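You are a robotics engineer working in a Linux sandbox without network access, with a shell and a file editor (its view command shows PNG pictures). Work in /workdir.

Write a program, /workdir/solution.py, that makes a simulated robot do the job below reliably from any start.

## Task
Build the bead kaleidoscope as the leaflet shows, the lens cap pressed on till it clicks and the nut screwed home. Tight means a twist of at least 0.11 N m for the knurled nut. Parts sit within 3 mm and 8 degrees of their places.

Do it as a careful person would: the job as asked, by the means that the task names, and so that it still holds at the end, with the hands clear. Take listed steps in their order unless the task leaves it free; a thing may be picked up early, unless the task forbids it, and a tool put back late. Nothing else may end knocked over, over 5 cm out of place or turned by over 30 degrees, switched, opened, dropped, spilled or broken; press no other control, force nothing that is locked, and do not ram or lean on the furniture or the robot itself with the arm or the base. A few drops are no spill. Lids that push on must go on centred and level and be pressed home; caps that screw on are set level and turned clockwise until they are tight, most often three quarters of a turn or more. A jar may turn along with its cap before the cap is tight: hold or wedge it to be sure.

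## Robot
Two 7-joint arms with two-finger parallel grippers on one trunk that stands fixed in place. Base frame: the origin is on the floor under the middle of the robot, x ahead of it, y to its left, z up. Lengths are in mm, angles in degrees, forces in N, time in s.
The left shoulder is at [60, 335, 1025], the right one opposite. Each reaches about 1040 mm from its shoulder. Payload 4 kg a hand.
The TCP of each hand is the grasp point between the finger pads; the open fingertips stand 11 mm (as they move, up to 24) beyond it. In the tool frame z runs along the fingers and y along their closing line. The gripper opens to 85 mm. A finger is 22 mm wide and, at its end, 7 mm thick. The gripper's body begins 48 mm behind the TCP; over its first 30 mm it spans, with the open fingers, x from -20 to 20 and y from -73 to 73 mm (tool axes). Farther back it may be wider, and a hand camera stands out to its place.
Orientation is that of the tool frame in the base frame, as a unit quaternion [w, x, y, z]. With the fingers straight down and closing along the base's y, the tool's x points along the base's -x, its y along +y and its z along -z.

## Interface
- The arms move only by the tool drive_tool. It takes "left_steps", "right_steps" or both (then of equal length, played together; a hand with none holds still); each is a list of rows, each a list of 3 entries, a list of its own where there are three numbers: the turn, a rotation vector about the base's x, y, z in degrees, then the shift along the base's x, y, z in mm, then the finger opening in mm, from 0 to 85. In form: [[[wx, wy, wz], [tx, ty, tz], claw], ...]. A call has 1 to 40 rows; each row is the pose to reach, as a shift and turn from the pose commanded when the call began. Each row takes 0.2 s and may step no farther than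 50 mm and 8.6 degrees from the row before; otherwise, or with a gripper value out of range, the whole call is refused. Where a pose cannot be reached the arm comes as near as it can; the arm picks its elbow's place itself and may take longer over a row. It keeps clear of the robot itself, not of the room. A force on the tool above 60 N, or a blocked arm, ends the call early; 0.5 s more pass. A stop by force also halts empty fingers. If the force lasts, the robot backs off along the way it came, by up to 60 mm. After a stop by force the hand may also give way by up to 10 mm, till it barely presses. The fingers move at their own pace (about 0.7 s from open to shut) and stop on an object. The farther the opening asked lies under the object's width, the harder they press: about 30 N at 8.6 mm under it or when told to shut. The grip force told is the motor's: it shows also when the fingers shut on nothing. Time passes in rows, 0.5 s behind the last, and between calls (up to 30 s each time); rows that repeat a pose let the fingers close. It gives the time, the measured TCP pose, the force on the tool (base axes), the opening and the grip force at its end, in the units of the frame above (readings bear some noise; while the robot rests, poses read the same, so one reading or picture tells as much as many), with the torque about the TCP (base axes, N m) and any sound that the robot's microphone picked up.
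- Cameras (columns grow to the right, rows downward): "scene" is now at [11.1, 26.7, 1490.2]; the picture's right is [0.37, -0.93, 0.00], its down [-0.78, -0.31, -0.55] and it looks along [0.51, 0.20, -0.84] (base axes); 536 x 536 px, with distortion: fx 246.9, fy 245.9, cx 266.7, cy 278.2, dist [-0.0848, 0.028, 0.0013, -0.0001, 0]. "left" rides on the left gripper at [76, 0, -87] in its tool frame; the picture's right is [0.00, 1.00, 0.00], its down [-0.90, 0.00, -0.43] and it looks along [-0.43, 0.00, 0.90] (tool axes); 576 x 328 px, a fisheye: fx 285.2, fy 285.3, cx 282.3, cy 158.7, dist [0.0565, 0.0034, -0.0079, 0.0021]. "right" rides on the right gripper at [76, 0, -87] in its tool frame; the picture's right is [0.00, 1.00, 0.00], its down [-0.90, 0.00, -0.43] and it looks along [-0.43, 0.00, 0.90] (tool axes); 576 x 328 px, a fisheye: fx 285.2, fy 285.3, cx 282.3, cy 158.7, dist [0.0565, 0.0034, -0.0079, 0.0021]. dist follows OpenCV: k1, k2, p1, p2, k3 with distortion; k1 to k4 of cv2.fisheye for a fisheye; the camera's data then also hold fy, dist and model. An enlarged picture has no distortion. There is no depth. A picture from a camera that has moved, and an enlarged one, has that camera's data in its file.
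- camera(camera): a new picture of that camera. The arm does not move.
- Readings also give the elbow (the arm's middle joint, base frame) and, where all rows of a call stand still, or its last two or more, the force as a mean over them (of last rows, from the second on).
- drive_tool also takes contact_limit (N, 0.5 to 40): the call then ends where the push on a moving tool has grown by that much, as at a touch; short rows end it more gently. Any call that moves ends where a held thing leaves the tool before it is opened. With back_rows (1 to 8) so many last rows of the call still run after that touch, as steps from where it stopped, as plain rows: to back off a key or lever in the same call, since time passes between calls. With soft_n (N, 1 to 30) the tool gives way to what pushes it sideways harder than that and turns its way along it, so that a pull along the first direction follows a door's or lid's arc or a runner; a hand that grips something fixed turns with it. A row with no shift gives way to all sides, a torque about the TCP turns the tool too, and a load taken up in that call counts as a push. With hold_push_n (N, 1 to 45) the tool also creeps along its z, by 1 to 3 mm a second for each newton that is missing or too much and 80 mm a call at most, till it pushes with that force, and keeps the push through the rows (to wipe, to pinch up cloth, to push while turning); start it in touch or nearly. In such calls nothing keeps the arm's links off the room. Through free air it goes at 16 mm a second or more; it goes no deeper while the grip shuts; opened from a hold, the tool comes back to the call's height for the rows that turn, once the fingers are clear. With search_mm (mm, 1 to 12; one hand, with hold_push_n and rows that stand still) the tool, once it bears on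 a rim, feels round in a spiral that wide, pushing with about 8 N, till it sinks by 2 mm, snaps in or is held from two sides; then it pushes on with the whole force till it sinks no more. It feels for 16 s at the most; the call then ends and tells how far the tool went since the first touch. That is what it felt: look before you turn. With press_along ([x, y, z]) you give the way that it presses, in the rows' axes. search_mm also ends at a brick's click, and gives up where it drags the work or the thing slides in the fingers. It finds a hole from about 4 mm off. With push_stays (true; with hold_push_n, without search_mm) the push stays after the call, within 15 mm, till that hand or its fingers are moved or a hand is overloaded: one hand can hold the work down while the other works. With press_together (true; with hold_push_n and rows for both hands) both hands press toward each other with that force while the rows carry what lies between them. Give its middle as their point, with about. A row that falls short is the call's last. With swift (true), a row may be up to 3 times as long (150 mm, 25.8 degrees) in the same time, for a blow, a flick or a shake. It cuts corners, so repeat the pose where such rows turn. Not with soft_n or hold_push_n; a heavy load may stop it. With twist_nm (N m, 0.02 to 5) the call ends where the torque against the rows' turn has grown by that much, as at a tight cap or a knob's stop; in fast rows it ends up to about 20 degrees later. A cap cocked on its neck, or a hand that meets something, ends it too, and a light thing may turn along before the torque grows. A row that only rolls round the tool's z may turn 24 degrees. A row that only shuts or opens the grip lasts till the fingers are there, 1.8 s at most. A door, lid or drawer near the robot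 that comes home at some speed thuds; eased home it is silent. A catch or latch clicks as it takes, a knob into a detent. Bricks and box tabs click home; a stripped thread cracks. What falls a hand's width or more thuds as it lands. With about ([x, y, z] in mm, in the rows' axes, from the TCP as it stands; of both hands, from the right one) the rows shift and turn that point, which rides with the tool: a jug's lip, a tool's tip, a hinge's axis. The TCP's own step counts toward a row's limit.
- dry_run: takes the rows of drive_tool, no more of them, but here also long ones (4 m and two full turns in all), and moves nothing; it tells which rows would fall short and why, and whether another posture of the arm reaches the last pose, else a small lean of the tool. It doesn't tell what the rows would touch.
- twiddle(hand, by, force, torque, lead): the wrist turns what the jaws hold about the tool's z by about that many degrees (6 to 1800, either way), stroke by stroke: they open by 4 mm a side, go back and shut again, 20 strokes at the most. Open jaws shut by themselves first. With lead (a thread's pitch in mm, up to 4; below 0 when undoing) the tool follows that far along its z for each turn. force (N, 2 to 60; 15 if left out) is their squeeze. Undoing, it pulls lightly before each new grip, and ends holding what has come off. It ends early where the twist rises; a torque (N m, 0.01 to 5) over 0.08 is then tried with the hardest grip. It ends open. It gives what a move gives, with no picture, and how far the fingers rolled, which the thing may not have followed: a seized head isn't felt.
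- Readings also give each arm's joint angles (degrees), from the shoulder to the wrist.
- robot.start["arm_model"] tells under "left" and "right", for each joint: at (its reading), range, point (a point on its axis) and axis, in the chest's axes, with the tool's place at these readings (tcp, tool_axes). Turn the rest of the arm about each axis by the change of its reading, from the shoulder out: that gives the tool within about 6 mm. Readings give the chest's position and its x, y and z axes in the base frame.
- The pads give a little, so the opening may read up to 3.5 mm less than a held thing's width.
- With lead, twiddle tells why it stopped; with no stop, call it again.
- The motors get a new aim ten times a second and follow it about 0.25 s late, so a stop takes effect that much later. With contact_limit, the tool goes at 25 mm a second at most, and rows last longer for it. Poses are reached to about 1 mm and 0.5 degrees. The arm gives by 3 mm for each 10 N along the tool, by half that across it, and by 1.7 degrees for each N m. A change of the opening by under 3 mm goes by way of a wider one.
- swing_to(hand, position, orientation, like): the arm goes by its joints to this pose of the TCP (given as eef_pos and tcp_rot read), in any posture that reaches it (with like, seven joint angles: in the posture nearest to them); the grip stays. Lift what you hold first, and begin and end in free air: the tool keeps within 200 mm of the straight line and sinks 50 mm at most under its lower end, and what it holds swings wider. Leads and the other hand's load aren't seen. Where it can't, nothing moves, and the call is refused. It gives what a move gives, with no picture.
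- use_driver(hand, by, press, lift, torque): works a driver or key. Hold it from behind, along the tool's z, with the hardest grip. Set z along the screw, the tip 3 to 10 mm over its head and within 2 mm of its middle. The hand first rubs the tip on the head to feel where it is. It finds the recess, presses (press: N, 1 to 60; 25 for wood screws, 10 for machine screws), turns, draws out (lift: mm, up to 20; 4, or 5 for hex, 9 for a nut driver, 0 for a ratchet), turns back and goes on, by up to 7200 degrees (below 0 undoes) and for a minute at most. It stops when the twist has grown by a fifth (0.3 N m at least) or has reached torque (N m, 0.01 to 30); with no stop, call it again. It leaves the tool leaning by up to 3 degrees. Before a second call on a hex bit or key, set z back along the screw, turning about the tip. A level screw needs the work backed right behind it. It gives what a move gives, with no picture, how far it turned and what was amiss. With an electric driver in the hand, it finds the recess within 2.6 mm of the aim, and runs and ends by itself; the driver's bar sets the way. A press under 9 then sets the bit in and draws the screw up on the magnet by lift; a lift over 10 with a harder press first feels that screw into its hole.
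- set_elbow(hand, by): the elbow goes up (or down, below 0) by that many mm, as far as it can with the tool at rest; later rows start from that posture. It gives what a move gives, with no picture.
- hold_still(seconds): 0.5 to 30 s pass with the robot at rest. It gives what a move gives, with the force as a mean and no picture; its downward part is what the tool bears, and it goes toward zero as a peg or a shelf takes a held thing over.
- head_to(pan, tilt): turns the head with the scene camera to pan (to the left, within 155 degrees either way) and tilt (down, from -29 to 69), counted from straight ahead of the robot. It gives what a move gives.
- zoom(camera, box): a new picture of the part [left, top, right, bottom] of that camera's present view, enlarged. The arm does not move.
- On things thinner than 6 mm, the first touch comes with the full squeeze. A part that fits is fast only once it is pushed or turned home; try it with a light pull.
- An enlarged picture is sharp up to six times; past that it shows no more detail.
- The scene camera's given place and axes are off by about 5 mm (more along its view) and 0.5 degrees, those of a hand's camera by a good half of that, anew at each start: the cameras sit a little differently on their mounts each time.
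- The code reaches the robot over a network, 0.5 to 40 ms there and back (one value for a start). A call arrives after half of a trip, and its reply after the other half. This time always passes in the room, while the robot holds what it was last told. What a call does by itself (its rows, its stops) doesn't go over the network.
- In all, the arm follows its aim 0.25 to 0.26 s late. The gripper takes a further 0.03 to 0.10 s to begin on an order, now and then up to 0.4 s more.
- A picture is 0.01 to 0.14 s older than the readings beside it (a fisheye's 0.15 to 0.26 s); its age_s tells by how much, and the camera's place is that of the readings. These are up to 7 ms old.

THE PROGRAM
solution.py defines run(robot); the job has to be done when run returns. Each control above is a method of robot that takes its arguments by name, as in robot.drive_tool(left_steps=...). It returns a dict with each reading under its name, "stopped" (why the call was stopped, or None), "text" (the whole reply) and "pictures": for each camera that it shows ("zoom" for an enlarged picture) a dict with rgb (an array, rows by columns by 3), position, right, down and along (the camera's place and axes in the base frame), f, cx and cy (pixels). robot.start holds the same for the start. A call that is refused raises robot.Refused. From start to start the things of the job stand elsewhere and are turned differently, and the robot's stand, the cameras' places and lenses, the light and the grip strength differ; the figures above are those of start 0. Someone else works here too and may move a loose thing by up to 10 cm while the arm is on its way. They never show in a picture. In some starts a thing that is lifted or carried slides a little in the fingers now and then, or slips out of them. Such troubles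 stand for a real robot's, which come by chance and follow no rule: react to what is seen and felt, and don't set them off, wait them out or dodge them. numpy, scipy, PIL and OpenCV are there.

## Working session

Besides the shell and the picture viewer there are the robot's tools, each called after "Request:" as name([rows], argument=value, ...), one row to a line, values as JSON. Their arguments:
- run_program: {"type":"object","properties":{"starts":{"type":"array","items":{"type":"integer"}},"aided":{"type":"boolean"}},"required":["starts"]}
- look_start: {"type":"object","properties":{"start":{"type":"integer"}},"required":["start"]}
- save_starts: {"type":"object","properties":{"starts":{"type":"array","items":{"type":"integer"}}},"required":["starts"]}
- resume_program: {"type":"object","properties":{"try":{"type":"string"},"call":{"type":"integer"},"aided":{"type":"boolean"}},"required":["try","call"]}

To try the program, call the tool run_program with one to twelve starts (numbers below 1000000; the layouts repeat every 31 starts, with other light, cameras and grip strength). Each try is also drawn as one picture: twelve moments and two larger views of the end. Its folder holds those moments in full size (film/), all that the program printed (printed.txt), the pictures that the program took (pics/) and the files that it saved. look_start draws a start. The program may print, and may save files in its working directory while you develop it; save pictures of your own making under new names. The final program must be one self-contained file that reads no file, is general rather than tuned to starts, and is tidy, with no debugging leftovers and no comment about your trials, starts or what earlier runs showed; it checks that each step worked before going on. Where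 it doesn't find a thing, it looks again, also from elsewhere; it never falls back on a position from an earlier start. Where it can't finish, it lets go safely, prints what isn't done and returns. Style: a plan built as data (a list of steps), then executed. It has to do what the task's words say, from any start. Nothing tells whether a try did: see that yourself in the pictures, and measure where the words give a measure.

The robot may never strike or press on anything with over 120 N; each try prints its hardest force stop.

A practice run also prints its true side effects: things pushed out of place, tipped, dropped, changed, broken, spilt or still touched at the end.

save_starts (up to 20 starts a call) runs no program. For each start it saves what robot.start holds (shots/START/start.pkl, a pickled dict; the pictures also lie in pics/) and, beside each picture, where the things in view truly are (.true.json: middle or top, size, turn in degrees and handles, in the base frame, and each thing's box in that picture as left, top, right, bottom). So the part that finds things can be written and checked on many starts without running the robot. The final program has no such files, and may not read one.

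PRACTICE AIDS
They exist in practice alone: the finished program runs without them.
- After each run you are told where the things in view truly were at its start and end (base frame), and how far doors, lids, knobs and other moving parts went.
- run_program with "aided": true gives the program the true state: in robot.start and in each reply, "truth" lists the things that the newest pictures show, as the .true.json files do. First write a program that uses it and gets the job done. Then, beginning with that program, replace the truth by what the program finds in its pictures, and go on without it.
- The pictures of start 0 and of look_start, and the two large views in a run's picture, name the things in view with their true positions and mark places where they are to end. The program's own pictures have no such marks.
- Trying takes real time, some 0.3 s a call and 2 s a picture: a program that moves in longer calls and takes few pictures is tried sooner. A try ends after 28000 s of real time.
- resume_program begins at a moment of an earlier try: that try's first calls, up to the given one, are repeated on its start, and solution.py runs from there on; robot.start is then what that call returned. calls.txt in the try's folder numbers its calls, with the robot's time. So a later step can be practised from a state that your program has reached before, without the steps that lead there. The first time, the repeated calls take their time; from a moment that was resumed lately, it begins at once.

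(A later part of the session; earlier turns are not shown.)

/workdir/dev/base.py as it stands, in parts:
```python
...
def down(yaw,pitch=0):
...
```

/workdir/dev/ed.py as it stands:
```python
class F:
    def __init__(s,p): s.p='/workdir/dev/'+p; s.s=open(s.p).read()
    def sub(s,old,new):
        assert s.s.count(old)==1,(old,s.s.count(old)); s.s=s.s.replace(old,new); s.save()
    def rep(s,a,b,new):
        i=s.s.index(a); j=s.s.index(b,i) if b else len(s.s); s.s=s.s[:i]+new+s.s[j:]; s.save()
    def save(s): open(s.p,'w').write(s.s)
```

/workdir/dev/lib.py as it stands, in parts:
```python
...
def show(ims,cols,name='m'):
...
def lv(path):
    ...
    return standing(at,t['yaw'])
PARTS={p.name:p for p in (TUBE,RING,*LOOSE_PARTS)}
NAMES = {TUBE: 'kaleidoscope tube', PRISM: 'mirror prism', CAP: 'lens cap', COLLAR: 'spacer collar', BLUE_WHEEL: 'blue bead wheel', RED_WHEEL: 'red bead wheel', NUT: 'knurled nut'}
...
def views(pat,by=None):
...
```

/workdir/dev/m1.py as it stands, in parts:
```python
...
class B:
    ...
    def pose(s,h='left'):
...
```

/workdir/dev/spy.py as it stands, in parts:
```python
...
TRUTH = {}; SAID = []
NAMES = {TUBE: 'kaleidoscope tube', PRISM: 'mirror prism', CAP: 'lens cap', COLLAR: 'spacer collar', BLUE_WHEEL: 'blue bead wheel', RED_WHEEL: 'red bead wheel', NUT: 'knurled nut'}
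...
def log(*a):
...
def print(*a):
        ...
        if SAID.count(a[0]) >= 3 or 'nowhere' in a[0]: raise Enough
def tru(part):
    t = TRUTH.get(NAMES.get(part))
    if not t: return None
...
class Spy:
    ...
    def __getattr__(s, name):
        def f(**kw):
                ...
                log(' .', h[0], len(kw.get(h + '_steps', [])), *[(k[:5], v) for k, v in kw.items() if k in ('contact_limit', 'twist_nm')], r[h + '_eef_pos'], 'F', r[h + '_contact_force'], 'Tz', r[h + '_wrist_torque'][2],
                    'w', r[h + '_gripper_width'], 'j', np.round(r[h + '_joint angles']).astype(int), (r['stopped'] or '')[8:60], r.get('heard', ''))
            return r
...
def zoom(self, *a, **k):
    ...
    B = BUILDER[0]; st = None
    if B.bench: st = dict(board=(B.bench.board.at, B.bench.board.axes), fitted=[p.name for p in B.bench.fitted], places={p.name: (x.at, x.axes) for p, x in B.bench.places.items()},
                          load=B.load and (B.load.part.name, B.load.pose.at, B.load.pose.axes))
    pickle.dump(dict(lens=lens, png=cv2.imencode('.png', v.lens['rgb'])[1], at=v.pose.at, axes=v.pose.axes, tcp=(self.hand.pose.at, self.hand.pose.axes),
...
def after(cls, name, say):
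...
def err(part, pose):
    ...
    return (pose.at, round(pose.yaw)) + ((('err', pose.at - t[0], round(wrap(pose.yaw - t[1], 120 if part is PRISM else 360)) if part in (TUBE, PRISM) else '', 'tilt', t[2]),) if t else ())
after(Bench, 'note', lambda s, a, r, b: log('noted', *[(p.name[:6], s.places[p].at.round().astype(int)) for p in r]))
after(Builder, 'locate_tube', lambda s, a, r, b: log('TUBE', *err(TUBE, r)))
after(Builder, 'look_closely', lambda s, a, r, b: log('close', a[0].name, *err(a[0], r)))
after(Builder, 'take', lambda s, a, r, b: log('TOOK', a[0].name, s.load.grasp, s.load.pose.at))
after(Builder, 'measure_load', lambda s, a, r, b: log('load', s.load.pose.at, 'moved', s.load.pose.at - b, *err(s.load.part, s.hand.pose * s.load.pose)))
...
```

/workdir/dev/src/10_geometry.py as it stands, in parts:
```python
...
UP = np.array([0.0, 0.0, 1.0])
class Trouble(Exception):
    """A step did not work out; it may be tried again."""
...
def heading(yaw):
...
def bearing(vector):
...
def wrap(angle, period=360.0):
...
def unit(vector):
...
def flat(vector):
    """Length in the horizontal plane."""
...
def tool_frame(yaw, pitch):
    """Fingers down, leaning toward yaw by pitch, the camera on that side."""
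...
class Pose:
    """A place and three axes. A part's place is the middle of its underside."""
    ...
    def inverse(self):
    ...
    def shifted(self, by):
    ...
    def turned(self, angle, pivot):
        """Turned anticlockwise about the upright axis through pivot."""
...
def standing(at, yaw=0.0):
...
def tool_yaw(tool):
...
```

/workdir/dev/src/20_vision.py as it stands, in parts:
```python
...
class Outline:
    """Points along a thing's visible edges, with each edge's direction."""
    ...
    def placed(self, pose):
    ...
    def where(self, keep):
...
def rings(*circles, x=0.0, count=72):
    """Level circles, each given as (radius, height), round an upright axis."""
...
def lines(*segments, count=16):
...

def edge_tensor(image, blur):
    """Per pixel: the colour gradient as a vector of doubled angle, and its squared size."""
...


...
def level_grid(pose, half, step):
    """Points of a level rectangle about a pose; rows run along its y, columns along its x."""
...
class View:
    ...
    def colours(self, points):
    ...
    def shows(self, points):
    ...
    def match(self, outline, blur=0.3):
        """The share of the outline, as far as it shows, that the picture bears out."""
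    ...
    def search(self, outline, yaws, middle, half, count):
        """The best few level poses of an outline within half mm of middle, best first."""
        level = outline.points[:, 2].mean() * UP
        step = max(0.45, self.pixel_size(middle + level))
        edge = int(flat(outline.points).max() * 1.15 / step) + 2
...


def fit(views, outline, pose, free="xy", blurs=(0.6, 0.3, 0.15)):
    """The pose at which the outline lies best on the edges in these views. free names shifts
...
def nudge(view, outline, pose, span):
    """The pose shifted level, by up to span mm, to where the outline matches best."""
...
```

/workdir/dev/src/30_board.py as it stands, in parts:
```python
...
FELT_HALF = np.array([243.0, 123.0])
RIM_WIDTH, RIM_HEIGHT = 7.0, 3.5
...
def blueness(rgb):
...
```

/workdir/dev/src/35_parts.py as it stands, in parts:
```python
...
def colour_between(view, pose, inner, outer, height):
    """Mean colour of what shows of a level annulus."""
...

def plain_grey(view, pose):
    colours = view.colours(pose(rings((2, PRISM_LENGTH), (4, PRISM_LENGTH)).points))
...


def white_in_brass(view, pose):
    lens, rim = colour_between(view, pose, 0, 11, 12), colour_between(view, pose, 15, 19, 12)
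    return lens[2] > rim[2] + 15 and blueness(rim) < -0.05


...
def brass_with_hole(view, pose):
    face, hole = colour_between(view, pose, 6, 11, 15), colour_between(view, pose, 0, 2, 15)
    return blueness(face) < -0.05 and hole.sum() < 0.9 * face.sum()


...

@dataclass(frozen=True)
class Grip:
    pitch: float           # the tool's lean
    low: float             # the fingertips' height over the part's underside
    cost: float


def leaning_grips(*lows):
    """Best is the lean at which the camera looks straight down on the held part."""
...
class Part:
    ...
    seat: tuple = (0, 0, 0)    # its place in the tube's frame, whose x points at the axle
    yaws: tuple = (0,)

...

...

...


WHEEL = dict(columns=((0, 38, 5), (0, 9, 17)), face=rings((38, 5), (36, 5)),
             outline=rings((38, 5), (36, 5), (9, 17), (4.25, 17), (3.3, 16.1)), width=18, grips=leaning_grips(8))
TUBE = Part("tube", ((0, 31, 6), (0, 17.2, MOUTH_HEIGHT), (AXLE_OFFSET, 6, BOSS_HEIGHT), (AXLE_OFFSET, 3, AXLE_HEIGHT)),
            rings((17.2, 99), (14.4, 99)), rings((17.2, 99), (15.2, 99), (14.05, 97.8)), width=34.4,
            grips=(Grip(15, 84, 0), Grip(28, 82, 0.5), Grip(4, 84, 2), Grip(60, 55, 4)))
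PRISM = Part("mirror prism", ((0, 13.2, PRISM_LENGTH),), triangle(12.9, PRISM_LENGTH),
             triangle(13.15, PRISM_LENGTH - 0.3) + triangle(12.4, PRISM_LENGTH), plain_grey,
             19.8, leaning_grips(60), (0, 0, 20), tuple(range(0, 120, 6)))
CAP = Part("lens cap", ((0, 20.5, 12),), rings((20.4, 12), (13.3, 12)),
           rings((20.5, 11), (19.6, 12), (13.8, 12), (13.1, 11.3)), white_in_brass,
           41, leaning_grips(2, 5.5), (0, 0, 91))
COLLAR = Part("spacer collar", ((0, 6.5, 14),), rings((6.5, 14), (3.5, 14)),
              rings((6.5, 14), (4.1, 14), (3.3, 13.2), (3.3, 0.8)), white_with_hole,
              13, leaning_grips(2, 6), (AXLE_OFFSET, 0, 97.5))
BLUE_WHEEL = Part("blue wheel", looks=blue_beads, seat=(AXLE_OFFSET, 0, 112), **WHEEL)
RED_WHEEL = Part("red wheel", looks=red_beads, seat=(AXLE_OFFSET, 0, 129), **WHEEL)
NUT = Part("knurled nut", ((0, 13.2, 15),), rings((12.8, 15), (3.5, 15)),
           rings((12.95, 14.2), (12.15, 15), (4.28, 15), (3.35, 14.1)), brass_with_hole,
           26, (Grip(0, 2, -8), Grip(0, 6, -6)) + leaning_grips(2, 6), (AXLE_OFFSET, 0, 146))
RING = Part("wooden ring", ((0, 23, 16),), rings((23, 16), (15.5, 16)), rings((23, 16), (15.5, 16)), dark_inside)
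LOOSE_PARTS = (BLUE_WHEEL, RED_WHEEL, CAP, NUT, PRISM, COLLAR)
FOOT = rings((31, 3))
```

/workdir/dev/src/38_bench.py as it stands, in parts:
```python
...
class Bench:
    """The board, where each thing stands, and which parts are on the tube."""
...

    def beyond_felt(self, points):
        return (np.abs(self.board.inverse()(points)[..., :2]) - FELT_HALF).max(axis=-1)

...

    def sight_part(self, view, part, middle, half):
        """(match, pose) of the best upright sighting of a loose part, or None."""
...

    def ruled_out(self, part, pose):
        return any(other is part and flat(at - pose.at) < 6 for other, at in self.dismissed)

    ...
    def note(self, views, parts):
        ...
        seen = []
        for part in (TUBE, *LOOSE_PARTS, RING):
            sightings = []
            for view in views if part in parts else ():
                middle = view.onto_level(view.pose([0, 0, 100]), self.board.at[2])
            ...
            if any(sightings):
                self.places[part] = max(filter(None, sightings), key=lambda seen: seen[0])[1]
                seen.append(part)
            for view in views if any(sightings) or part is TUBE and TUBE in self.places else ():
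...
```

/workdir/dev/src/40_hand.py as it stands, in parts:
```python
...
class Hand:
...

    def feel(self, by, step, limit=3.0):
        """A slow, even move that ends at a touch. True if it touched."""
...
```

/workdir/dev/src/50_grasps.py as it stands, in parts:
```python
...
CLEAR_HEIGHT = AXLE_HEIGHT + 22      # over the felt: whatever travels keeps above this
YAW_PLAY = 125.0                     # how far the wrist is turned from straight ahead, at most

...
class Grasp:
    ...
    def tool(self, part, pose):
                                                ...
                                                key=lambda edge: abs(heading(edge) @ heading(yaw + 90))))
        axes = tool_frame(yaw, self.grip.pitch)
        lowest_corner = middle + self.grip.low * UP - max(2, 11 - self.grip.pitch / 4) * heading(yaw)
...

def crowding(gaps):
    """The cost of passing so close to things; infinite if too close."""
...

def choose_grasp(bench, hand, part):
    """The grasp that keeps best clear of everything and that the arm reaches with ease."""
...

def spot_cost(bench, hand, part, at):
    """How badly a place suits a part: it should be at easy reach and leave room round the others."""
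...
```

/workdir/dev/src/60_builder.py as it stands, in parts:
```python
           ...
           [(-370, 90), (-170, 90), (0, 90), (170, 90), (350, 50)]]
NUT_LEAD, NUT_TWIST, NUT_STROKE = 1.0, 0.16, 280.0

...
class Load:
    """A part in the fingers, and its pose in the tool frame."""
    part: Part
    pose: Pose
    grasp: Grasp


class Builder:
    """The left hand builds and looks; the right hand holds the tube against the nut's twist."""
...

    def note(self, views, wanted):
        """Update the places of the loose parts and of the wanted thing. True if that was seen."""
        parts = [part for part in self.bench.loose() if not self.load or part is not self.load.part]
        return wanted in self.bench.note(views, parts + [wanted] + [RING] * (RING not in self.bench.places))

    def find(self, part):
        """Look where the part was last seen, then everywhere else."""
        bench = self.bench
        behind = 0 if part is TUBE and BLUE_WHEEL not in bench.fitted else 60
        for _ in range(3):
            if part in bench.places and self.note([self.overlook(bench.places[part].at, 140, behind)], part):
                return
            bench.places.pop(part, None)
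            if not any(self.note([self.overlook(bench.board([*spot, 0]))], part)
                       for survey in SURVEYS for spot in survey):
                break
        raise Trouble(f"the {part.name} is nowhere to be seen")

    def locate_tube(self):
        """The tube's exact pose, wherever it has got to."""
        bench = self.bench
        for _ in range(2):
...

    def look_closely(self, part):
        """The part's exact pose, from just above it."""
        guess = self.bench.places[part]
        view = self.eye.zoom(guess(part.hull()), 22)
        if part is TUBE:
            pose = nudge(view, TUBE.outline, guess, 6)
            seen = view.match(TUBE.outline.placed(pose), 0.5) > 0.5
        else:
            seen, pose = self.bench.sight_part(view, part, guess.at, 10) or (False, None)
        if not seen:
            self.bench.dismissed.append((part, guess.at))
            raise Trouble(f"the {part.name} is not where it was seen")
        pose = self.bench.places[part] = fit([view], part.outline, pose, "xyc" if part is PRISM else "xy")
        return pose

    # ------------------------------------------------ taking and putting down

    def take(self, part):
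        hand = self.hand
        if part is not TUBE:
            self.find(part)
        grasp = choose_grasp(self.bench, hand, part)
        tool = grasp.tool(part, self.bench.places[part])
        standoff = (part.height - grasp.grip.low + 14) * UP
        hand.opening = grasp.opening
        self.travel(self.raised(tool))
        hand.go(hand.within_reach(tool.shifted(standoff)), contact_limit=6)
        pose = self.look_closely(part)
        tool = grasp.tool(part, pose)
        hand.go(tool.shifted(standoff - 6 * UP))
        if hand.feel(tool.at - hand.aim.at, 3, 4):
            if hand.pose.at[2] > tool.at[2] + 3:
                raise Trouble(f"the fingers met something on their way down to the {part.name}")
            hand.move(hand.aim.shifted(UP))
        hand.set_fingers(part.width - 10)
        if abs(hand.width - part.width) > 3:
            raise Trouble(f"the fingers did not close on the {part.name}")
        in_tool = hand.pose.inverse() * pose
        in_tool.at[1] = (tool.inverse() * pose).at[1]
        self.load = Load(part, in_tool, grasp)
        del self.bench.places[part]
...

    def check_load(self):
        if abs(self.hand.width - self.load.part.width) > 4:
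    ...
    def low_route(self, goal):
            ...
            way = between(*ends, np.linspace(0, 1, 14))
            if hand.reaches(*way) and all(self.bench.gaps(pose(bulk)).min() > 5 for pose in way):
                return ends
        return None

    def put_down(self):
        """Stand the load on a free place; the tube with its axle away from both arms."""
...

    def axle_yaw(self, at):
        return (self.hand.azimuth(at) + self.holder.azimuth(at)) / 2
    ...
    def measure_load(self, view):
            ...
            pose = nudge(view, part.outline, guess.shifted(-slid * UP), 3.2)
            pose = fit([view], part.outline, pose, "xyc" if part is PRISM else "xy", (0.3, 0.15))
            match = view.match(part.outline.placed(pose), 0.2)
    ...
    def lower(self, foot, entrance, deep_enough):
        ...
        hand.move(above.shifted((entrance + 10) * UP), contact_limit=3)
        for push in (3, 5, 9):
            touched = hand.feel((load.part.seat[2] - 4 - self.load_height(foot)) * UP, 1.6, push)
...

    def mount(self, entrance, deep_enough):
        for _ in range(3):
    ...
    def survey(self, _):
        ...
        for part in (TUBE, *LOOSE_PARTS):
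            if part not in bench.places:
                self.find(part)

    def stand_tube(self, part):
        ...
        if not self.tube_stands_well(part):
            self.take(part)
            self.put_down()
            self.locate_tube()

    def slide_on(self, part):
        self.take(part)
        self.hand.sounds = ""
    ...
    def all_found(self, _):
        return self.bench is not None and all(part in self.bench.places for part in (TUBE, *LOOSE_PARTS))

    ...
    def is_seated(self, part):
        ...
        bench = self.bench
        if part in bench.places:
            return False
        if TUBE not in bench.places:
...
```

View /workdir/pics/m.png

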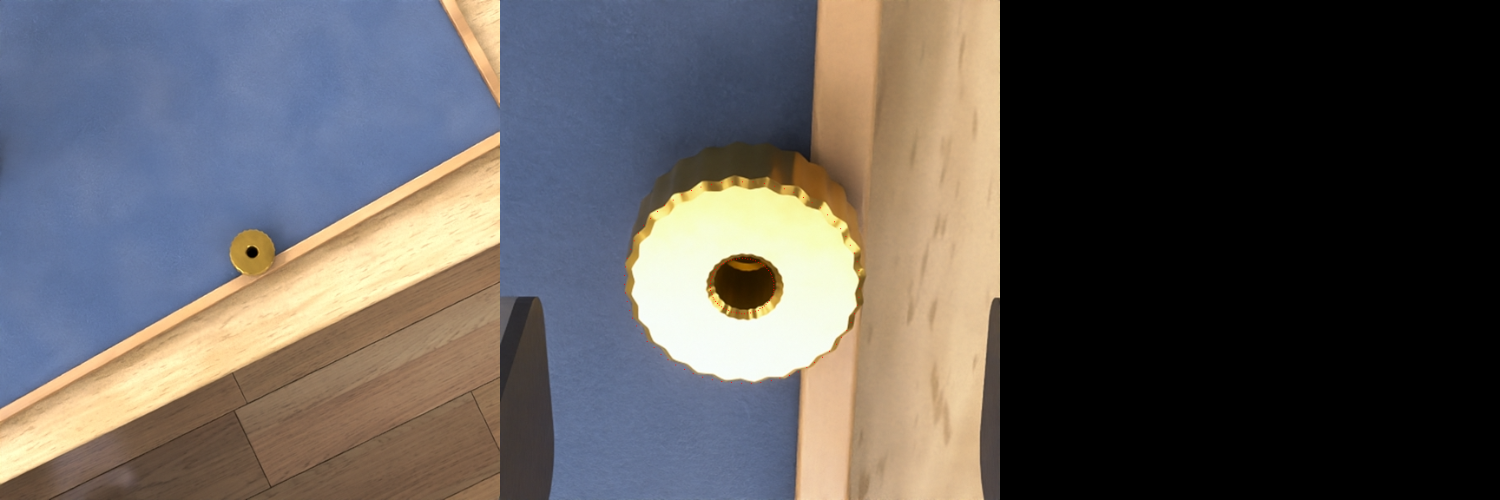

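```bash
cd /workdir/dev; ls data data/sv3 | tr '\n' ' '; cat > t7.py <<'E'
from lib import *
ims=[]
def crop(v,at,half,n=380):
    g=level_grid(standing(at),half,2*half/n); return v.colours(g)[::-1].astype(np.uint8)
for v in views('014_start6'):
    if v.by=='look_closely' and v.call>150:
        t=v.truth['knurled nut']; print(v.call,t['tilt']); ims.append(cv2.resize(v.lens['rgb'],(380,380)))
for v in views('013_start1'):
    if 114<=v.call<=135 and v.by=='overlook':
        t=v.truth['spacer collar']
        if v.shows(np.array([t['centre']]))[0]>.5 and len(ims)<5: print(v.call,t); ims.append(crop(v,t['centre'],40))
for f in sorted(glob.glob('data/sv3/view*.pkl')):
    v=lv(f); t=v.truth.get('mirror prism')
    if t and v.shows(np.array([t['centre']]))[0]>.5: print(f,t); ims.append(crop(v,t['centre'],60))
show(ims,4)
E
python3 t7.py
```

```text
data: sv10 sv11 sv12 sv13 sv14 sv15 sv17 sv19 sv3 sv5 sv6 sv7 sv9  data/sv3: board.pkl view000.pkl view001.pkl view002.pkl view003.pkl 156 0
172 180
114 {'name': 'spacer collar', 'centre': [679.0, 343.0, 745.0], 'size': [14.0, 14.0, 14.0], 'yaw': 125.0, 'tilt': 90, 'foot_top_z': [736.0, 754.0], 'seen': 114}
116 {'name': 'spacer collar', 'centre': [679.0, 343.0, 745.0], 'size': [14.0, 14.0, 14.0], 'yaw': 125.0, 'tilt': 90, 'foot_top_z': [736.0, 754.0], 'seen': 116}
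122 {'name': 'spacer collar', 'centre': [679.0, 343.0, 745.0], 'size': [14.0, 14.0, 14.0], 'yaw': 125.0, 'tilt': 90, 'foot_top_z': [736.0, 754.0], 'seen': 122}
data/sv3/view000.pkl {'name': 'mirror prism', 'centre': [450.0, 433.0, 747.0], 'size': [20.0, 23.0, 78.0], 'yaw': -141.0, 'tilt': 94, 'foot_top_z': [729.0, 765.0], 'seen': 4}
data/sv3/view001.pkl {'name': 'mirror prism', 'centre': [450.0, 433.0, 747.0], 'size': [20.0, 23.0, 78.0], 'yaw': -141.0, 'tilt': 94, 'foot_top_z': [729.0, 765.0], 'seen': 6}
```

View /workdir/pics/m.png

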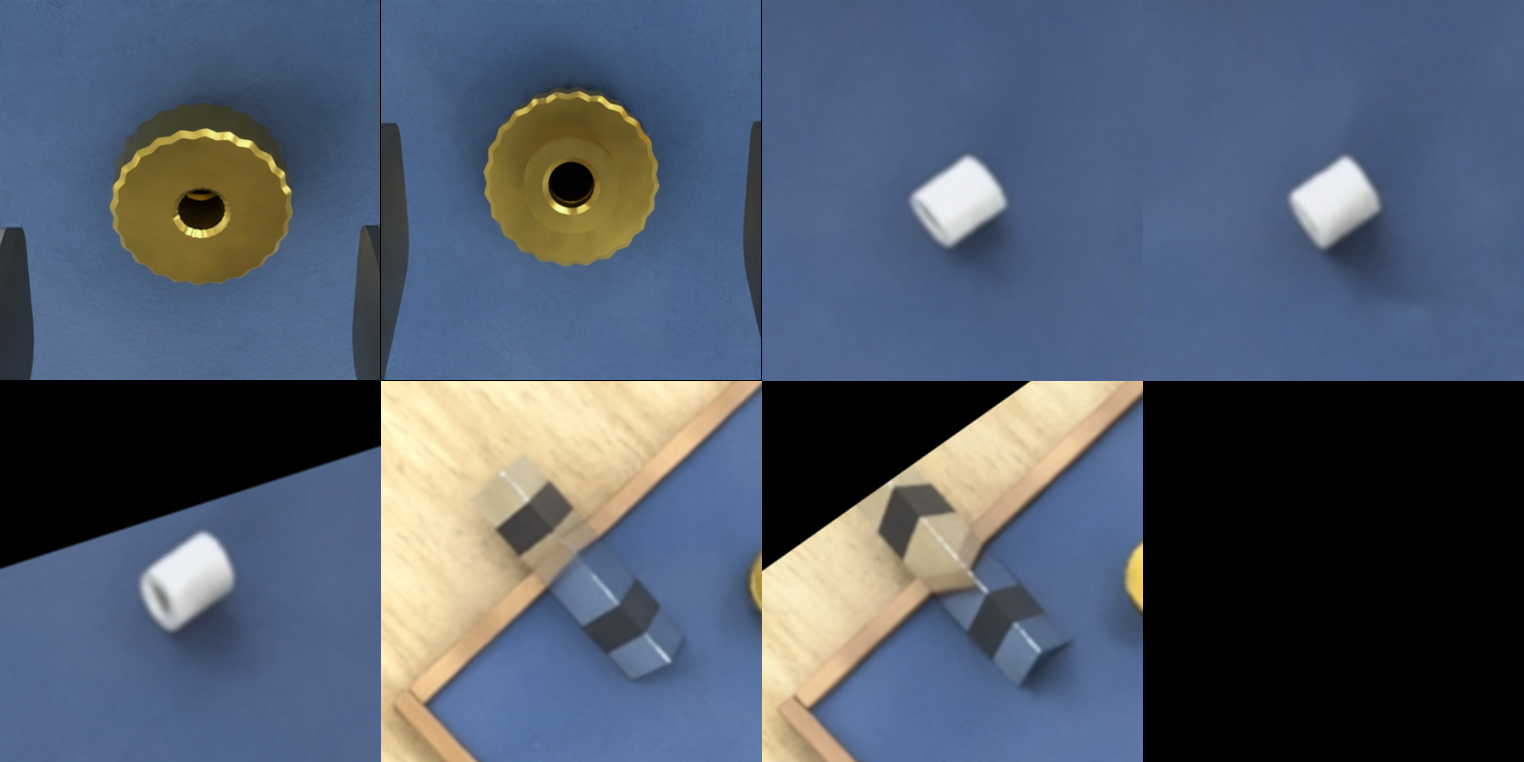

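```bash
cd /workdir/dev; cat > t7.py <<'E'
from lib import *
for v in views('014_start6',['look_closely']):
    if v.call==172:
        p=standing(v.tp(NUT).at); p=fit([v],rings((4.28,15),(3.35,14.1)),nudge(v,rings((4.28,15),(3.35,14.1)),p,2.4))
        print(p.at, v.pose.at-p.at)
        for r in np.arange(5.5,8.5,.25): print(r,round(v.match(rings((r,15)).placed(p),.15),2),end='; ')
        print()
        for z in np.arange(7,15.1,1): print(z,[round(v.match(rings((r,z)).placed(p),.2),2) for r in (12.15,12.55,12.95)])
    if v.call==156:
        p=fit([v],NUT.outline,nudge(v,NUT.outline,standing(v.tp(NUT).at),2.4))
        b=bearing(v.pose.at-p.at)
        for z in np.arange(0,8.1,1):
            o=rings((12.8,z)); o=o.where(unit(o.points*[1,1,0])@heading(b)>.6); print(z,round(v.match(o.placed(p),.2),2),end='; ')
E
python3 t7.py; cat p1.py | head -40
```

```text
0.0 0.2; 1.0 0.18; 2.0 0.18; 3.0 0.22; 4.0 0.57; 5.0 0.84; 6.0 0.66; 7.0 0.09; 8.0 0.02; [667.65 349.47 739.  ] [ -0.39 -27.4  166.78]
5.5 -0.01; 5.75 0.0; 6.0 0.03; 6.25 0.03; 6.5 0.04; 6.75 0.3; 7.0 0.55; 7.25 0.23; 7.5 0.06; 7.75 0.01; 8.0 0.03; 8.25 0.04; 
7.0 [np.float32(0.5), np.float32(0.47), np.float32(0.78)]
8.0 [np.float32(0.55), np.float32(0.58), np.float32(0.82)]
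9.0 [np.float32(0.65), np.float32(0.67), np.float32(0.83)]
10.0 [np.float32(0.75), np.float32(0.69), np.float32(0.81)]
11.0 [np.float32(0.81), np.float32(0.74), np.float32(0.75)]
12.0 [np.float32(0.83), np.float32(0.77), np.float32(0.6)]
13.0 [np.float32(0.83), np.float32(0.73), np.float32(0.47)]
14.0 [np.float32(0.79), np.float32(0.64), np.float32(0.4)]
15.0 [np.float32(0.68), np.float32(0.56), np.float32(0.35)]
from lib import *
class H(Hand):
    def __init__(s,sh): s.shoulder=np.array(sh,float)
L,R=H([60,335,1025]),H([60,-335,1025])
for d in sorted(glob.glob('data/sv*')):
    vs=[lv(f) for f in sorted(glob.glob(d+'/view*.pkl'))]
    B=Bench(fit(vs,FELT_EDGE,Pose(*pickle.load(open(d+'/board.pkl','rb'))),'xyzc',(8,4,2,1,.5))); B.note(vs); t0=time.time(); o=[]
    for P in (TUBE,PRISM,CAP,COLLAR,BLUE_WHEEL,RED_WHEEL,NUT):
        if P not in B.places: continue
        try:
            g=choose_grasp(B,L,P); o.append('%s p%d l%d y%d o%d g%.0f'%(P.name.split()[-1][:3],g.grip.pitch,g.grip.low,wrap(g.yaw-L.azimuth(B.places[P].at)),g.opening-P.width,B.gaps(g.tool(P,B.places[P])(hand_bulk(g.opening)),P).min()))
        except Trouble as e: o.append('!!'+P.name)
        if P is TUBE:
            s=free_spots(B,L,P,B.places[P].at)[0]; o.append('tyaw %d spot %s c%.1f'%(wrap(B.places[P].yaw-L.azimuth(B.places[P].at)),s[:2].round(),spot_cost(B,L,P,s))); B.places[P]=standing(s,(L.azimuth(s)+R.azimuth(s))/2)
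        else: B.fitted.append(P); del B.places[P]
    print(d[7:],*o,round(time.time()-t0,1),sep=' | ')
```

```bash
cd /workdir/dev; cp -r src src_014; python3 - <<'E'
from ed import F
f=F('src/20_vision.py')
f.sub('''def edge_tensor(image, blur):''','''def lying_cylinder(radius, back, front, height):
    """What shows from above of a cylinder that lies along x, its axis at this height."""
    angle = np.linspace(0.25, np.pi - 0.25, int(2.5 * radius))
    out = np.stack([0 * angle, np.cos(angle), np.sin(angle)], axis=1)
    sides = lines(*(([back, y, height], [front, y, height]) for y in (radius, -radius)), count=int(1.2 * (front - back)))
    return sum((Outline([x, 0, height] + radius * out, np.cross([1, 0, 0], out)) for x in (back, front)), sides)


def edge_tensor(image, blur):''')
f.sub('''        level = outline.points[:, 2].mean() * UP
        step''','''        if half > 50 and np.ptp(outline.points[:, 2]) > 3:      # its look changes across the picture
            tiles = level_grid(standing(middle), 40 * (half // 40), 80).reshape(-1, 3)
            return [pose for tile in tiles for pose in self.search(outline, yaws, tile, 42, 2)]
        level = outline.points[:, 2].mean() * UP
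        step''')

f=F('src/35_parts.py')
f.sub('''    return blueness(face) < -0.05 and hole.sum() < 0.9 * face.sum()
''','''    return is_brass(face) and hole.sum() < 0.9 * face.sum()
''')
f.sub('''    return lens[2] > rim[2] + 15 and blueness(rim) < -0.05
''','''    return is_brass(rim) and lens[2] > min(rim[2] + 15, 200)
''')
f.sub('''def plain_grey(''','''def is_brass(colour):
    return blueness(colour) < -0.05 or colour.min() > 200      # or white with glare


def plain_grey(''')
f.sub('''@dataclass(frozen=True)
class Grip:''','''def dark_bands(view, pose):
    dark, bright = (view.colours(pose([[way * x, y, 13] for way in (1, -1) for x in xs for y in (-4, 4)]))
                    for xs in ((18, 21, 24), (0, 8, 33)))
    return dark.mean() < 0.9 * bright.mean() and abs(blueness(dark.mean(axis=0))) < 0.14


def white_side(view, pose):
    side = colour_between(view, pose, 0, 4, 12)
    return abs(blueness(side)) < 0.13 and side[2] > colour_between(view, pose, 13, 16, 3)[2]


def brass_side(height):
    return lambda view, pose: is_brass(colour_between(view, pose, 0, 3, height))


def brass_rim(view, pose):
    return is_brass(colour_between(view, pose, 18, 20, 12))


@dataclass(frozen=True)
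class Grip:''')
f.sub('''    cost: float

''','''    cost: float
    turn: float = 0.0      # how much further the tool leans before it puts a fallen part down

''')
f.rep('''    yaws: tuple = (0,)''','''WHEEL = dict''','''    period: float = 0.0    # the turn after which it looks the same again; 0 if it is round

    @property
    def radius(self):
        return max(abs(x) + radius for x, radius, _ in self.columns)

    @property
    def height(self):
        return max(top for _, _, top in self.columns)

    @property
    def yaws(self):
        return np.arange(0, max(self.period, 1), 6)

    @property
    def freedom(self):
        return "xyc" if self.period else "xy"

    def hull(self):
        return np.vstack([rings((radius + 1, 0), (radius + 1, top), x=x, count=16).points
                          for x, radius, top in self.columns])


''')
f.sub("tuple(range(0, 120, 6)))","120)")
f.s+='''

def fallen(part, columns, outline, looks, width, period, *grips):
    """A part on its side (x toward its top) or upside down. If the grips that turn it
    are out of reach, it is carried as it lies to a better place."""
    carrying = tuple(Grip(pitch, grips[0].low, 15 + pitch / 10) for pitch in (0, 18, 34))
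    return Part(part.name, columns, outline, outline, looks, width, grips + carrying, period=period)


BANDS = lines(*(([x, y, 0], [x, 0, 19.8]) for x in (-27, -15, 15, 27) for y in (-11.4, 11.4)),
              *(([x, y, 0], [x + 12, y, 0]) for x in (-27, 15) for y in (-11.4, 11.4)))
FALLEN_PARTS = (
    fallen(PRISM, tuple((x, 11.5, 20) for x in range(-28, 29, 14)), BANDS, dark_bands, 22, 180, Grip(-18, 0.5, 0, 90)),
    fallen(COLLAR, ((0, 7.5, 13),), lying_cylinder(6.5, -7, 7, 6.5), white_side, 13, 180, Grip(0, 1.5, 0, 70)),
    fallen(NUT, ((0, 13.2, 26),), lying_cylinder(12.9, -3.5, 7.5, 13) + lying_cylinder(7, -7.5, -3.5, 13),
           brass_side(26), 26, 360, Grip(0, 7, 0, 72)),
    fallen(NUT, NUT.columns, rings((12.95, 10.2), (12.15, 11), (7, 15), (4.28, 15), (3.35, 14.1)),
           brass_with_hole, 26, 0, Grip(-18, 2, 0, 90)),
    fallen(CAP, ((0, 20.5, 41),), lying_cylinder(20.5, -6, 6, 20.5), brass_side(41), 41, 180, Grip(0, 14, 0, 70)),
    fallen(CAP, CAP.columns, rings((20.5, 11.5), (17.5, 12)), brass_rim, 41, 0, Grip(-18, 2, 0, 90)),
    *(fallen(wheel, ((0, 38, 17),), rings((38, 17), (36, 17)), wheel.looks, 76, 0, Grip(-24, 8, 0, 104))
      for wheel in (BLUE_WHEEL, RED_WHEEL)))


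def postures(part):
    """All the ways in which this part may rest, upright first."""
    return [other for other in (TUBE, *LOOSE_PARTS, RING, *FALLEN_PARTS) if other.name == part.name]
'''
f.save()

f=F('src/38_bench.py')
f.sub('''    def beyond_felt(self, points):''','''    def posture(self, part):
        """The way the part rests on the desk; None if its place is not known."""
        return next((posture for posture in postures(part) if posture in self.places), None)

    def forget(self, part):
        self.places.pop(self.posture(part), None)

    def place(self, posture, pose):
        self.forget(posture)
        self.places[posture] = pose

    def beyond_felt(self, points):''')
f.rep('''    def sight_part(''','''    def ruled_out''','''    def sight_part(self, view, part, middle, half, by_colour=True):
        """(match, pose) of the best sighting of a loose part in one posture, or None."""
        found = []
        for pose in view.search(part.face, part.yaws, middle, half, 4):
            pose = self.set_on_surface(view, part, pose)
            if not by_colour or part.looks(view, pose) and not self.ruled_out(part, pose):
                pose = fit([view], part.face, pose, part.freedom, (0.6,))
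                found.append((view.match(part.face.placed(pose), 0.5), pose))
        enough = 0.5 if part in FALLEN_PARTS else 0.66
        return max((seen for seen in found if seen[0] > enough), key=lambda seen: seen[0], default=None)

''')
f.sub("for part in (TUBE, *LOOSE_PARTS, RING):\n            sightings","for part in (TUBE, *LOOSE_PARTS, RING, *FALLEN_PARTS):\n            sightings")
f.sub("for view in views if part in parts else ():","for view in views if part in parts and postures(part)[0] not in seen else ():")
f.sub("self.places[part] = max(filter(None, sightings), key=lambda seen: seen[0])[1]\n                seen.append(part)",
      "self.place(part, max(filter(None, sightings), key=lambda seen: seen[0])[1])\n                seen.append(postures(part)[0])")

f=F('src/50_grasps.py')
f.rep('''        axes = tool_frame(yaw, self.grip.pitch)''','''def crowding''','''        elif part.period:            # across a part that lies on its side
            yaw += wrap(pose.yaw - yaw, 180)
        axes, side = tool_frame(yaw, self.grip.pitch), np.copysign(1, self.grip.pitch)
        lowest_corner = middle + self.grip.low * UP - side * max(2, 11 - abs(self.grip.pitch) / 4) * heading(yaw)
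        return Pose(lowest_corner - axes @ [-11 * side, 0, fingertip(part.width)], axes)


''')
f.rep('''def choose_grasp(''','''def spot_cost''','''def grasp_yaws(part, pose, grip):
    if part is PRISM:
        return pose.yaw + np.arange(30, 360, 60)
    return pose.yaw + np.arange(0, 360, (part.period if grip.turn else min(part.period, 180)) or 10)


def choose_grasp(bench, hand, part):
    """The grasp that keeps best clear of everything and that the arm reaches with ease, or None."""
    pose = bench.places[part]
    ahead, options = hand.azimuth(pose.at), []
    askew = part in FALLEN_PARTS and np.abs(bench.beyond_felt(pose(part.hull())) - RIM_WIDTH / 2).min() < 3
    for grip, play in product(part.grips, (16, 8)):
        for yaw in grasp_yaws(part, pose, grip):
            twist = abs(wrap(yaw - ahead))
            cost = grip.cost + twist / 40 + (play < 16) + (part is TUBE) * abs(wrap(yaw - pose.yaw)) / 30
            if twist <= YAW_PLAY - abs(grip.pitch) and not (askew and grip.turn):
                options.append((cost, Grasp(grip, yaw, min(part.width + play, 85))))
    best, choice = np.inf, None
    for cost, grasp in sorted(options, key=lambda option: option[0]):
        tool = grasp.tool(part, pose)
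        if cost < best and hand.reaches(tool, tool.shifted(CLEAR_HEIGHT * UP * (part is not TUBE))):
            cost += crowding(bench.gaps(tool(hand_bulk(grasp.opening))))
            if cost < best:
                best, choice = cost, grasp
    return choice


''')
f.rep('def spot_cost(',None,'''def spot_cost(bench, hand, part, at, distance=EASY_REACH):
    """How badly a place suits a part: it should be at easy reach and leave room round the others."""
    cost = (max(abs(flat(at - hand.shoulder) - distance) - 25, 0) / 30) ** 2
    cost += max(bench.board.inverse()(at)[1] - 30, 0) / 20
    if part is TUBE:
        cost += (max(flat(at - hand.shoulder * [1, -1, 1]) - 900, 0) / 20) ** 2      # for the other arm
    for other, pose in bench.places.items():
        if other is not part:
            room = flat(at - pose.at) - part.radius - other.radius
            wanted = 15 if other is RING else 75 if TUBE in (part, other) else 35
            cost += np.inf if room < 6 else (max(wanted - room, 0) / 18) ** 2
    return cost if bench.beyond_felt(at) < -part.radius - 6 else np.inf


def free_spots(bench, hand, part, start, distance=EASY_REACH):
    """Places on the felt for a part that comes from start, best first."""
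    spots = level_grid(bench.board, FELT_HALF, 12).reshape(-1, 3)
    costs = np.array([spot_cost(bench, hand, part, at, distance) + flat(at - start) / 150 for at in spots])
    return [spots[index] for index in np.argsort(costs) if np.isfinite(costs[index])]


''')
f.sub('''YAW_PLAY = 125.0 ''','''EASY_REACH = 555.0                   # from the shoulder, level
YAW_PLAY = 125.0 ''')

f=F('src/60_builder.py')
f.sub('''NUT_LEAD, ''','''PROBES = [0 * UP] + [0.9 * heading(yaw) for yaw in (0, 180, 60, 240, 120, 300)]
NUT_LEAD, ''')
f.rep('''    def note(self, views, wanted):''','''    def locate_tube''','''    def note(self, views, wanted):
        """Update the places of the loose parts and of the wanted thing. True if that was seen."""
        parts = [part for part in self.bench.loose() if not self.load or part.name != self.load.part.name]
        return wanted in self.bench.note(views, parts + postures(wanted) + [RING] * (RING not in self.bench.places))

    def find(self, part):
        """Look where the part was last seen, then everywhere else. Returns the way it rests."""
        bench = self.bench
        behind = 0 if part is TUBE and BLUE_WHEEL not in bench.fitted else 60
        for _ in range(3):
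            last = bench.places.get(bench.posture(part))
            if last and self.note([self.overlook(last.at, 140, behind)], part):
                return bench.posture(part)
            bench.forget(part)
            if not any(self.note([self.overlook(bench.board([*spot, 0]))], part)
                       for survey in SURVEYS for spot in survey):
                break
        bench.dismissed.clear()
        raise Trouble(f"the {part.name} is nowhere to be seen")

''')
f.rep('''    def look_closely(''','''    def check_load''','''    def look_closely(self, part):
        """Measure the part from just above it. True if it rests the way it was thought to."""
        bench, guess, options = self.bench, self.bench.places[part], []
        view = self.eye.zoom(guess(part.hull()), 22)
        for posture in postures(part):
            if part is TUBE:
                seen = None, nudge(view, TUBE.outline, guess, 6)
            else:
                seen = bench.sight_part(view, posture, guess.at, 12, by_colour=False)
            if seen:
                pose = fit([view], posture.outline, seen[1], posture.freedom)
                options.append((view.match(posture.outline.placed(pose), 0.3) + 0.03 * (posture is part), posture, pose))
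        match, posture, pose = max(options, key=lambda option: option[0], default=(0, None, None))
        if match < 0.45:
            bench.dismissed.append((part, guess.at))
            raise Trouble(f"the {part.name} is not where it was seen")
        bench.place(posture, pose)
        return posture is part and abs(wrap(pose.yaw - guess.yaw, part.period or 1)) < 20

    # ------------------------------------------------ taking and putting down

    def fetch(self, part):
        """Take the part upright, in a grip that suits the work; stand it up or move it first if need be."""
        for _ in range(8):
            if not self.take(self.find(part)):
                self.make_room(self.bench.posture(part))
            elif self.load.part is part and not (part is NUT and self.load.grasp.grip.pitch):
                return
            else:
                self.put_down()
        raise Trouble(f"the {part.name} cannot be taken upright")

    def make_room(self, part):
        """Move the nearest neighbour of a part away from it."""
        places = self.bench.places
        nearest = min((other for other in places if other not in (part, RING)),
                      key=lambda other: flat(places[other].at - places[part].at) - other.radius * (3 if other is TUBE else 1))
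        if nearest is TUBE:
            self.slide_tube()
        elif self.take(nearest):
            self.put_down()
        else:
            raise Trouble(f"there is no room to take hold of the {part.name}")

    def take(self, part):
        """Grip the part as it rests and lift it a little. False if there is no room for the hand."""
        hand, bench = self.hand, self.bench
        for _ in range(3):
            part = bench.posture(part)
            grasp = choose_grasp(bench, hand, part)
            if grasp is None:
                return False
            tool = grasp.tool(part, bench.places[part])
            standoff = (part.height - grasp.grip.low + 14) * UP
            hand.opening = grasp.opening
            self.travel(self.raised(tool))
            hand.go(hand.within_reach(tool.shifted(standoff)), contact_limit=6)
            if self.look_closely(part):
                self.grip(part, grasp, standoff - 6 * UP)
                return True
        raise Trouble(f"it is not clear how the {part.name} lies")

    def grip(self, part, grasp, standoff):
        hand, pose = self.hand, self.bench.places[part]
        tool = grasp.tool(part, pose)
        hand.go(tool.shifted(standoff))
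        if hand.feel(tool.at - hand.aim.at, 3, 4):
            if hand.pose.at[2] > tool.at[2] + 4:
                raise Trouble(f"the fingers met something on their way down to the {part.name}")
            hand.move(hand.aim.shifted(0.5 * UP))
        hand.set_fingers(part.width - 10)
        if abs(hand.width - part.width) > 3:
            raise Trouble(f"the fingers did not close on the {part.name}")
        in_tool = hand.pose.inverse() * pose
        in_tool.at[1] = (tool.inverse() * pose).at[1]
        self.load = Load(part, in_tool, grasp, pose)
        self.bench.forget(part)
        hand.go(hand.aim.shifted(10 * UP), step=6)
        self.check_load()

''')
f.sub('''    grasp: Grasp

''','''    grasp: Grasp
    source: Pose

''')
f.sub('''"""A part in the fingers, and its pose in the tool frame."""''','''"""A part in the fingers: its pose in the tool frame, and where it came from."""''')
f.sub('''            if hand.reaches(*way) and all(self.bench.gaps(pose(bulk)).min() > 5 for pose in way):
''','''            if hand.reaches(*way) and all(self.lowest_point(pose) > self.bench.board.at[2] + 5
                                          and self.bench.gaps(pose(bulk)).min() > 5 for pose in way):
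''')
f.rep('''    def put_down(self):''','''    def axle_yaw''','''    def resting_pose(self, spot):
        """The tool's pose that sets the load on a spot, turned the way it is best worked on."""
        hand, part, grip = self.hand, self.load.part, self.load.grasp.grip
        start, ahead = hand.aim * self.load.pose, hand.azimuth(spot)
        if grip.turn:
            axes = tool_frame(ahead, grip.pitch + grip.turn)
            tool = Pose(spot - axes @ self.load.pose(part.height / 2 * UP), axes)
            return tool.shifted((spot[2] - self.lowest_point(tool)) * UP)
        twist = 0
        if part is TUBE or part.period == 360:
            twist = tool_yaw(hand.aim) - start.yaw + (self.axle_yaw(spot) - ahead) * (part is TUBE)
            twist = np.clip(wrap(twist), grip.pitch - YAW_PLAY, YAW_PLAY - grip.pitch)
        return hand.aim.turned(ahead + twist - tool_yaw(hand.aim), start.at).shifted(spot - start.at)

    def put_down(self):
        """Set the load on a free place. A fallen part is turned on the way, or brought nearer for that."""
        hand, load = self.hand, self.load
        distance = EASY_REACH + (45 if load.grasp.grip.turn else -45 if load.part in FALLEN_PARTS else 0)
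        for spot in free_spots(self.bench, hand, load.part, (hand.aim * load.pose).at, distance)[:240:3]:
            goal = self.resting_pose(spot)
            route = self.low_route(goal)
            if route:
                break
        else:
            raise Trouble(f"there is no free place for the {load.part.name}")
        hand.go(route[0], step=25)
        if abs(wrap(tool_yaw(goal) - tool_yaw(route[0]))) > 170:
            hand.go(route[0].turned(wrap(hand.azimuth(route[0].at) - tool_yaw(route[0])), route[0].at))
        hand.go(route[1], step=25)
        hand.go(goal.shifted(10 * UP), step=25)
        hand.feel(-30 * UP, 1.2)
        self.bench.place(load.part, standing(spot, (hand.pose * load.pose).yaw))
        self.release()
        if load.grasp.grip.turn:
            hand.move(hand.aim.shifted(-60 * hand.aim.axes[:, 2]), step=10)

    def slide_tube(self):
        """With the right hand, draw the tube in a straight line to where there is more room."""
        bench, start = self.bench, self.locate_tube()

        def room(share, spot):
            return bench.gaps(start(FOOT.points) + share * (spot - start.at), without=TUBE).min()

        for spot in free_spots(bench, self.hand, TUBE, start.at):
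            if flat(spot - start.at) > 30 and all(room(share, spot) > min(room(0, spot), 3) - 0.5
                                                  for share in np.linspace(0, 1, 16)):
                self.hold_tube()
                self.holder.go(self.holder.aim.shifted(spot - start.at), step=12)
                self.let_go_of_tube()
                bench.place(TUBE, standing(spot, start.yaw))
                return self.locate_tube()
        raise Trouble("there is no free place for the tube")

''')
f.rep('''        for push in (3, 5, 9):''','''    def mount(''','''        for aside in PROBES:
            hand.steer(above.shifted(aside + (max(self.load_height(foot), entrance) + 2.5) * UP))
            for push in (3, 5) if load.part is CAP else (3, 8):
                hand.feel((load.part.seat[2] - 8 - self.load_height(foot)) * UP, 1.6, push)
                self.check_load()
                if self.load_height(foot) < deep_enough:
                    return True
        slid = self.load_height(foot) - entrance
        if 2 < slid < 12:            # it rests on the entrance, which tells its true height
            load.pose = hand.pose.inverse() * (hand.pose * load.pose).shifted(-slid * UP)
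        return False

''')
f.sub('''"xyc" if part is PRISM else "xy", (0.3, 0.15))''','''part.freedom, (0.3, 0.15))''')
f.sub('''            if part not in bench.places:
                self.find(part)''','''            if not bench.posture(part):
                self.find(part)''')
f.sub('''            self.take(part)
            self.put_down()
            self.locate_tube()''','''            if self.take(part):
                self.put_down()
            else:
                self.make_room(part)
            self.locate_tube()''')
f.sub('''    def slide_on(self, part):
        self.take(part)''','''    def slide_on(self, part):
        self.fetch(part)''')
f.sub('''        self.take(part)
        if self.load.grasp.grip.pitch:
            self.put_down()
            self.take(part)
''','''        self.fetch(part)
''')
f.sub("all(part in self.bench.places for part in (TUBE, *LOOSE_PARTS))","all(map(self.bench.posture, (TUBE, *LOOSE_PARTS)))")
f.sub('''        if part in bench.places:
            return False''','''        if bench.posture(part):
            return False''')
f.sub('''            self.put_down()
        self.release()
        self.rise()''','''            self.put_down()
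        if self.load and self.load.part.seat[2] + self.load.part.height < 0:
            pass
        self.release()
        self.rise()''')
f.sub('''        if self.load and self.load.part.seat[2] + self.load.part.height < 0:
            pass
''','')
f.sub('''    source: Pose
''','')
f.sub('''"""A part in the fingers: its pose in the tool frame, and where it came from."""''','''"""A part in the fingers, and its pose in the tool frame."""''')
f.sub("Load(part, in_tool, grasp, pose)","Load(part, in_tool, grasp)")

f=F('src/40_hand.py')
f.sub('''    def feel(self''','''    def steer(self, goal):
        """A short move that makes up for the gap between the commanded and the measured place."""
        self.drive([goal.shifted(self.aim.at - self.pose.at)] * 2)

    def feel(self''')
E
python3 - <<'E'
import re
s=open('/workdir/dev/spy.py').read()
s=s.replace("t = TRUTH.get(NAMES.get(part))","t = TRUTH.get(NAMES.get(postures(part)[0]))")
s=s.replace("places={p.name: (x.at, x.axes) for p, x in B.bench.places.items()}","places={key(p): (x.at, x.axes) for p, x in B.bench.places.items()}").replace("(B.load.part.name, B.load","(key(B.load.part), B.load")
s=s.replace("def tru(part):","def key(p): return p.name + ('#%d' % postures(p).index(p) if p in FALLEN_PARTS else '')\ndef tru(part):")
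s=s.replace("*[(p.name[:6], s.places[p].at.round().astype(int)) for p in r]","*[(key(s.posture(p)), s.places[s.posture(p)].at.round().astype(int)) for p in r]")
s=s.replace("log('close', a[0].name, *err(a[0], r))","log('close', r, key(s.bench.posture(a[0])), *err(a[0], s.bench.places[s.bench.posture(a[0])]))")
s=s.replace("after(Builder, 'take', lambda s, a, r, b: log('TOOK', a[0].name, s.load.grasp, s.load.pose.at))","after(Builder, 'take', lambda s, a, r, b: log('TOOK', key(s.load.part), 'p%d l%d t%d y%d' % (s.load.grasp.grip.pitch, s.load.grasp.grip.low, s.load.grasp.grip.turn, wrap(s.load.grasp.yaw)), s.load.pose.at, 'w', s.hand.width) if r else log('NO ROOM', a[0].name))\nafter(Builder, 'put_down', lambda s, a, r, b: log('PUT', s.hand.pose.at))\nafter(Builder, 'find', lambda s, a, r, b: log('found', key(r), *err(r, s.bench.places[r])))")
s=s.replace("'w', r[h + '_gripper_width'],","'w', r[h + '_gripper_width'], r[h + '_grasp_force'],")
s+='''
_drive = Hand.drive
def drive(s, poses, **k):
    r = _drive(s, poses, **k)
    if r: log(' . l res', s.pose.at - s.aim.at)
    return r
Hand.drive = drive
'''
open('/workdir/dev/spy.py','w').write(s)
s=open('/workdir/dev/lib.py').read()
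s=s.replace("PARTS={p.name:p for p in (TUBE,RING,*LOOSE_PARTS)}","def key(p): return p.name + ('#%d' % postures(p).index(p) if p in FALLEN_PARTS else '')\nPARTS={key(p):p for p in (TUBE,RING,*LOOSE_PARTS,*FALLEN_PARTS)}")
open('/workdir/dev/lib.py','w').write(s)
E
cat > t8.py <<'E'
from lib import *
for v in views('013_start1'):
    if 114<=v.call<=135 and v.by=='overlook':
        t=v.truth['spacer collar']; t0=time.time(); b=v.bench
        r=b.note([v],[TUBE,*postures(COLLAR),BLUE_WHEEL,RED_WHEEL,NUT]); p=b.posture(COLLAR)
        print(v.call,v.shows(np.array([t['centre']])),COLLAR in r,p and (key(p),b.places[p].at,b.places[p].yaw,v.match(p.face.placed(b.places[p]),.5)),round(time.time()-t0,1))
for f in sorted(glob.glob('data/sv3/view*.pkl')):
    v=lv(f); b=Bench(Pose(*pickle.load(open('data/sv3/board.pkl','rb')))); t0=time.time()
    r=b.note([v],[TUBE,*LOOSE_PARTS,*postures(PRISM)]); p=b.posture(PRISM)
    print(f,p and (key(p),b.places[p].at,b.places[p].yaw,v.match(p.face.placed(b.places[p]),.5)),round(time.time()-t0,1))
E
python3 t8.py
```

```text
114 [0.] True ('spacer collar#1', array([680.06, 340.69, 738.55]), 37.34813435073851, np.float32(0.8147325)) 6.4
116 [0.] True ('spacer collar#1', array([679.01, 340.41, 738.55]), 33.147393040957816, np.float32(0.76281065)) 4.8
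118 [0.] False None 3.1
120 [0.] False None 2.9
122 [0.] True ('spacer collar#1', array([678.11, 340.85, 738.55]), 35.10072376903209, np.float32(0.8059213)) 5.3
124 [0.] True ('spacer collar#1', array([679.24, 341.61, 738.55]), 35.557009647666256, np.float32(0.83741623)) 6.5
126 [0.] True ('spacer collar#1', array([566.25, 282.52, 738.55]), 0.7278976970985513, np.float32(0.54047185)) 4.5
128 [0.] True ('spacer collar#1', array([164.51, 583.17, 729.55]), 134.96553888493952, np.float32(0.5454944)) 5.2
132 [0.] False None 5.1
134 [0.04] True ('spacer collar#1', array([679.71, 339.83, 738.55]), 35.62431741337799, np.float32(0.8207177)) 5.8
data/sv3/view000.pkl ('mirror prism#1', array([453.08, 434.13, 740.  ]), 131.71391048032797, 0.8181424752803556) 5.6
data/sv3/view001.pkl ('mirror prism#1', array([421.9 , 469.79, 731.  ]), 131.43495140418466, 0.5382014151070181) 4.9
data/sv3/view002.pkl None 6.7
data/sv3/view003.pkl None 4.8Traceback (most recent call last):
  File "<stdin>", line 207, in <module>
  File "/workdir/dev/ed.py", line 4, in sub
    assert s.s.count(old)==1,(old,s.s.count(old)); s.s=s.s.replace(old,new); s.save()
           ^^^^^^^^^^^^^^^^^
AssertionError: ('NUT_LEAD, ', 3)
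```

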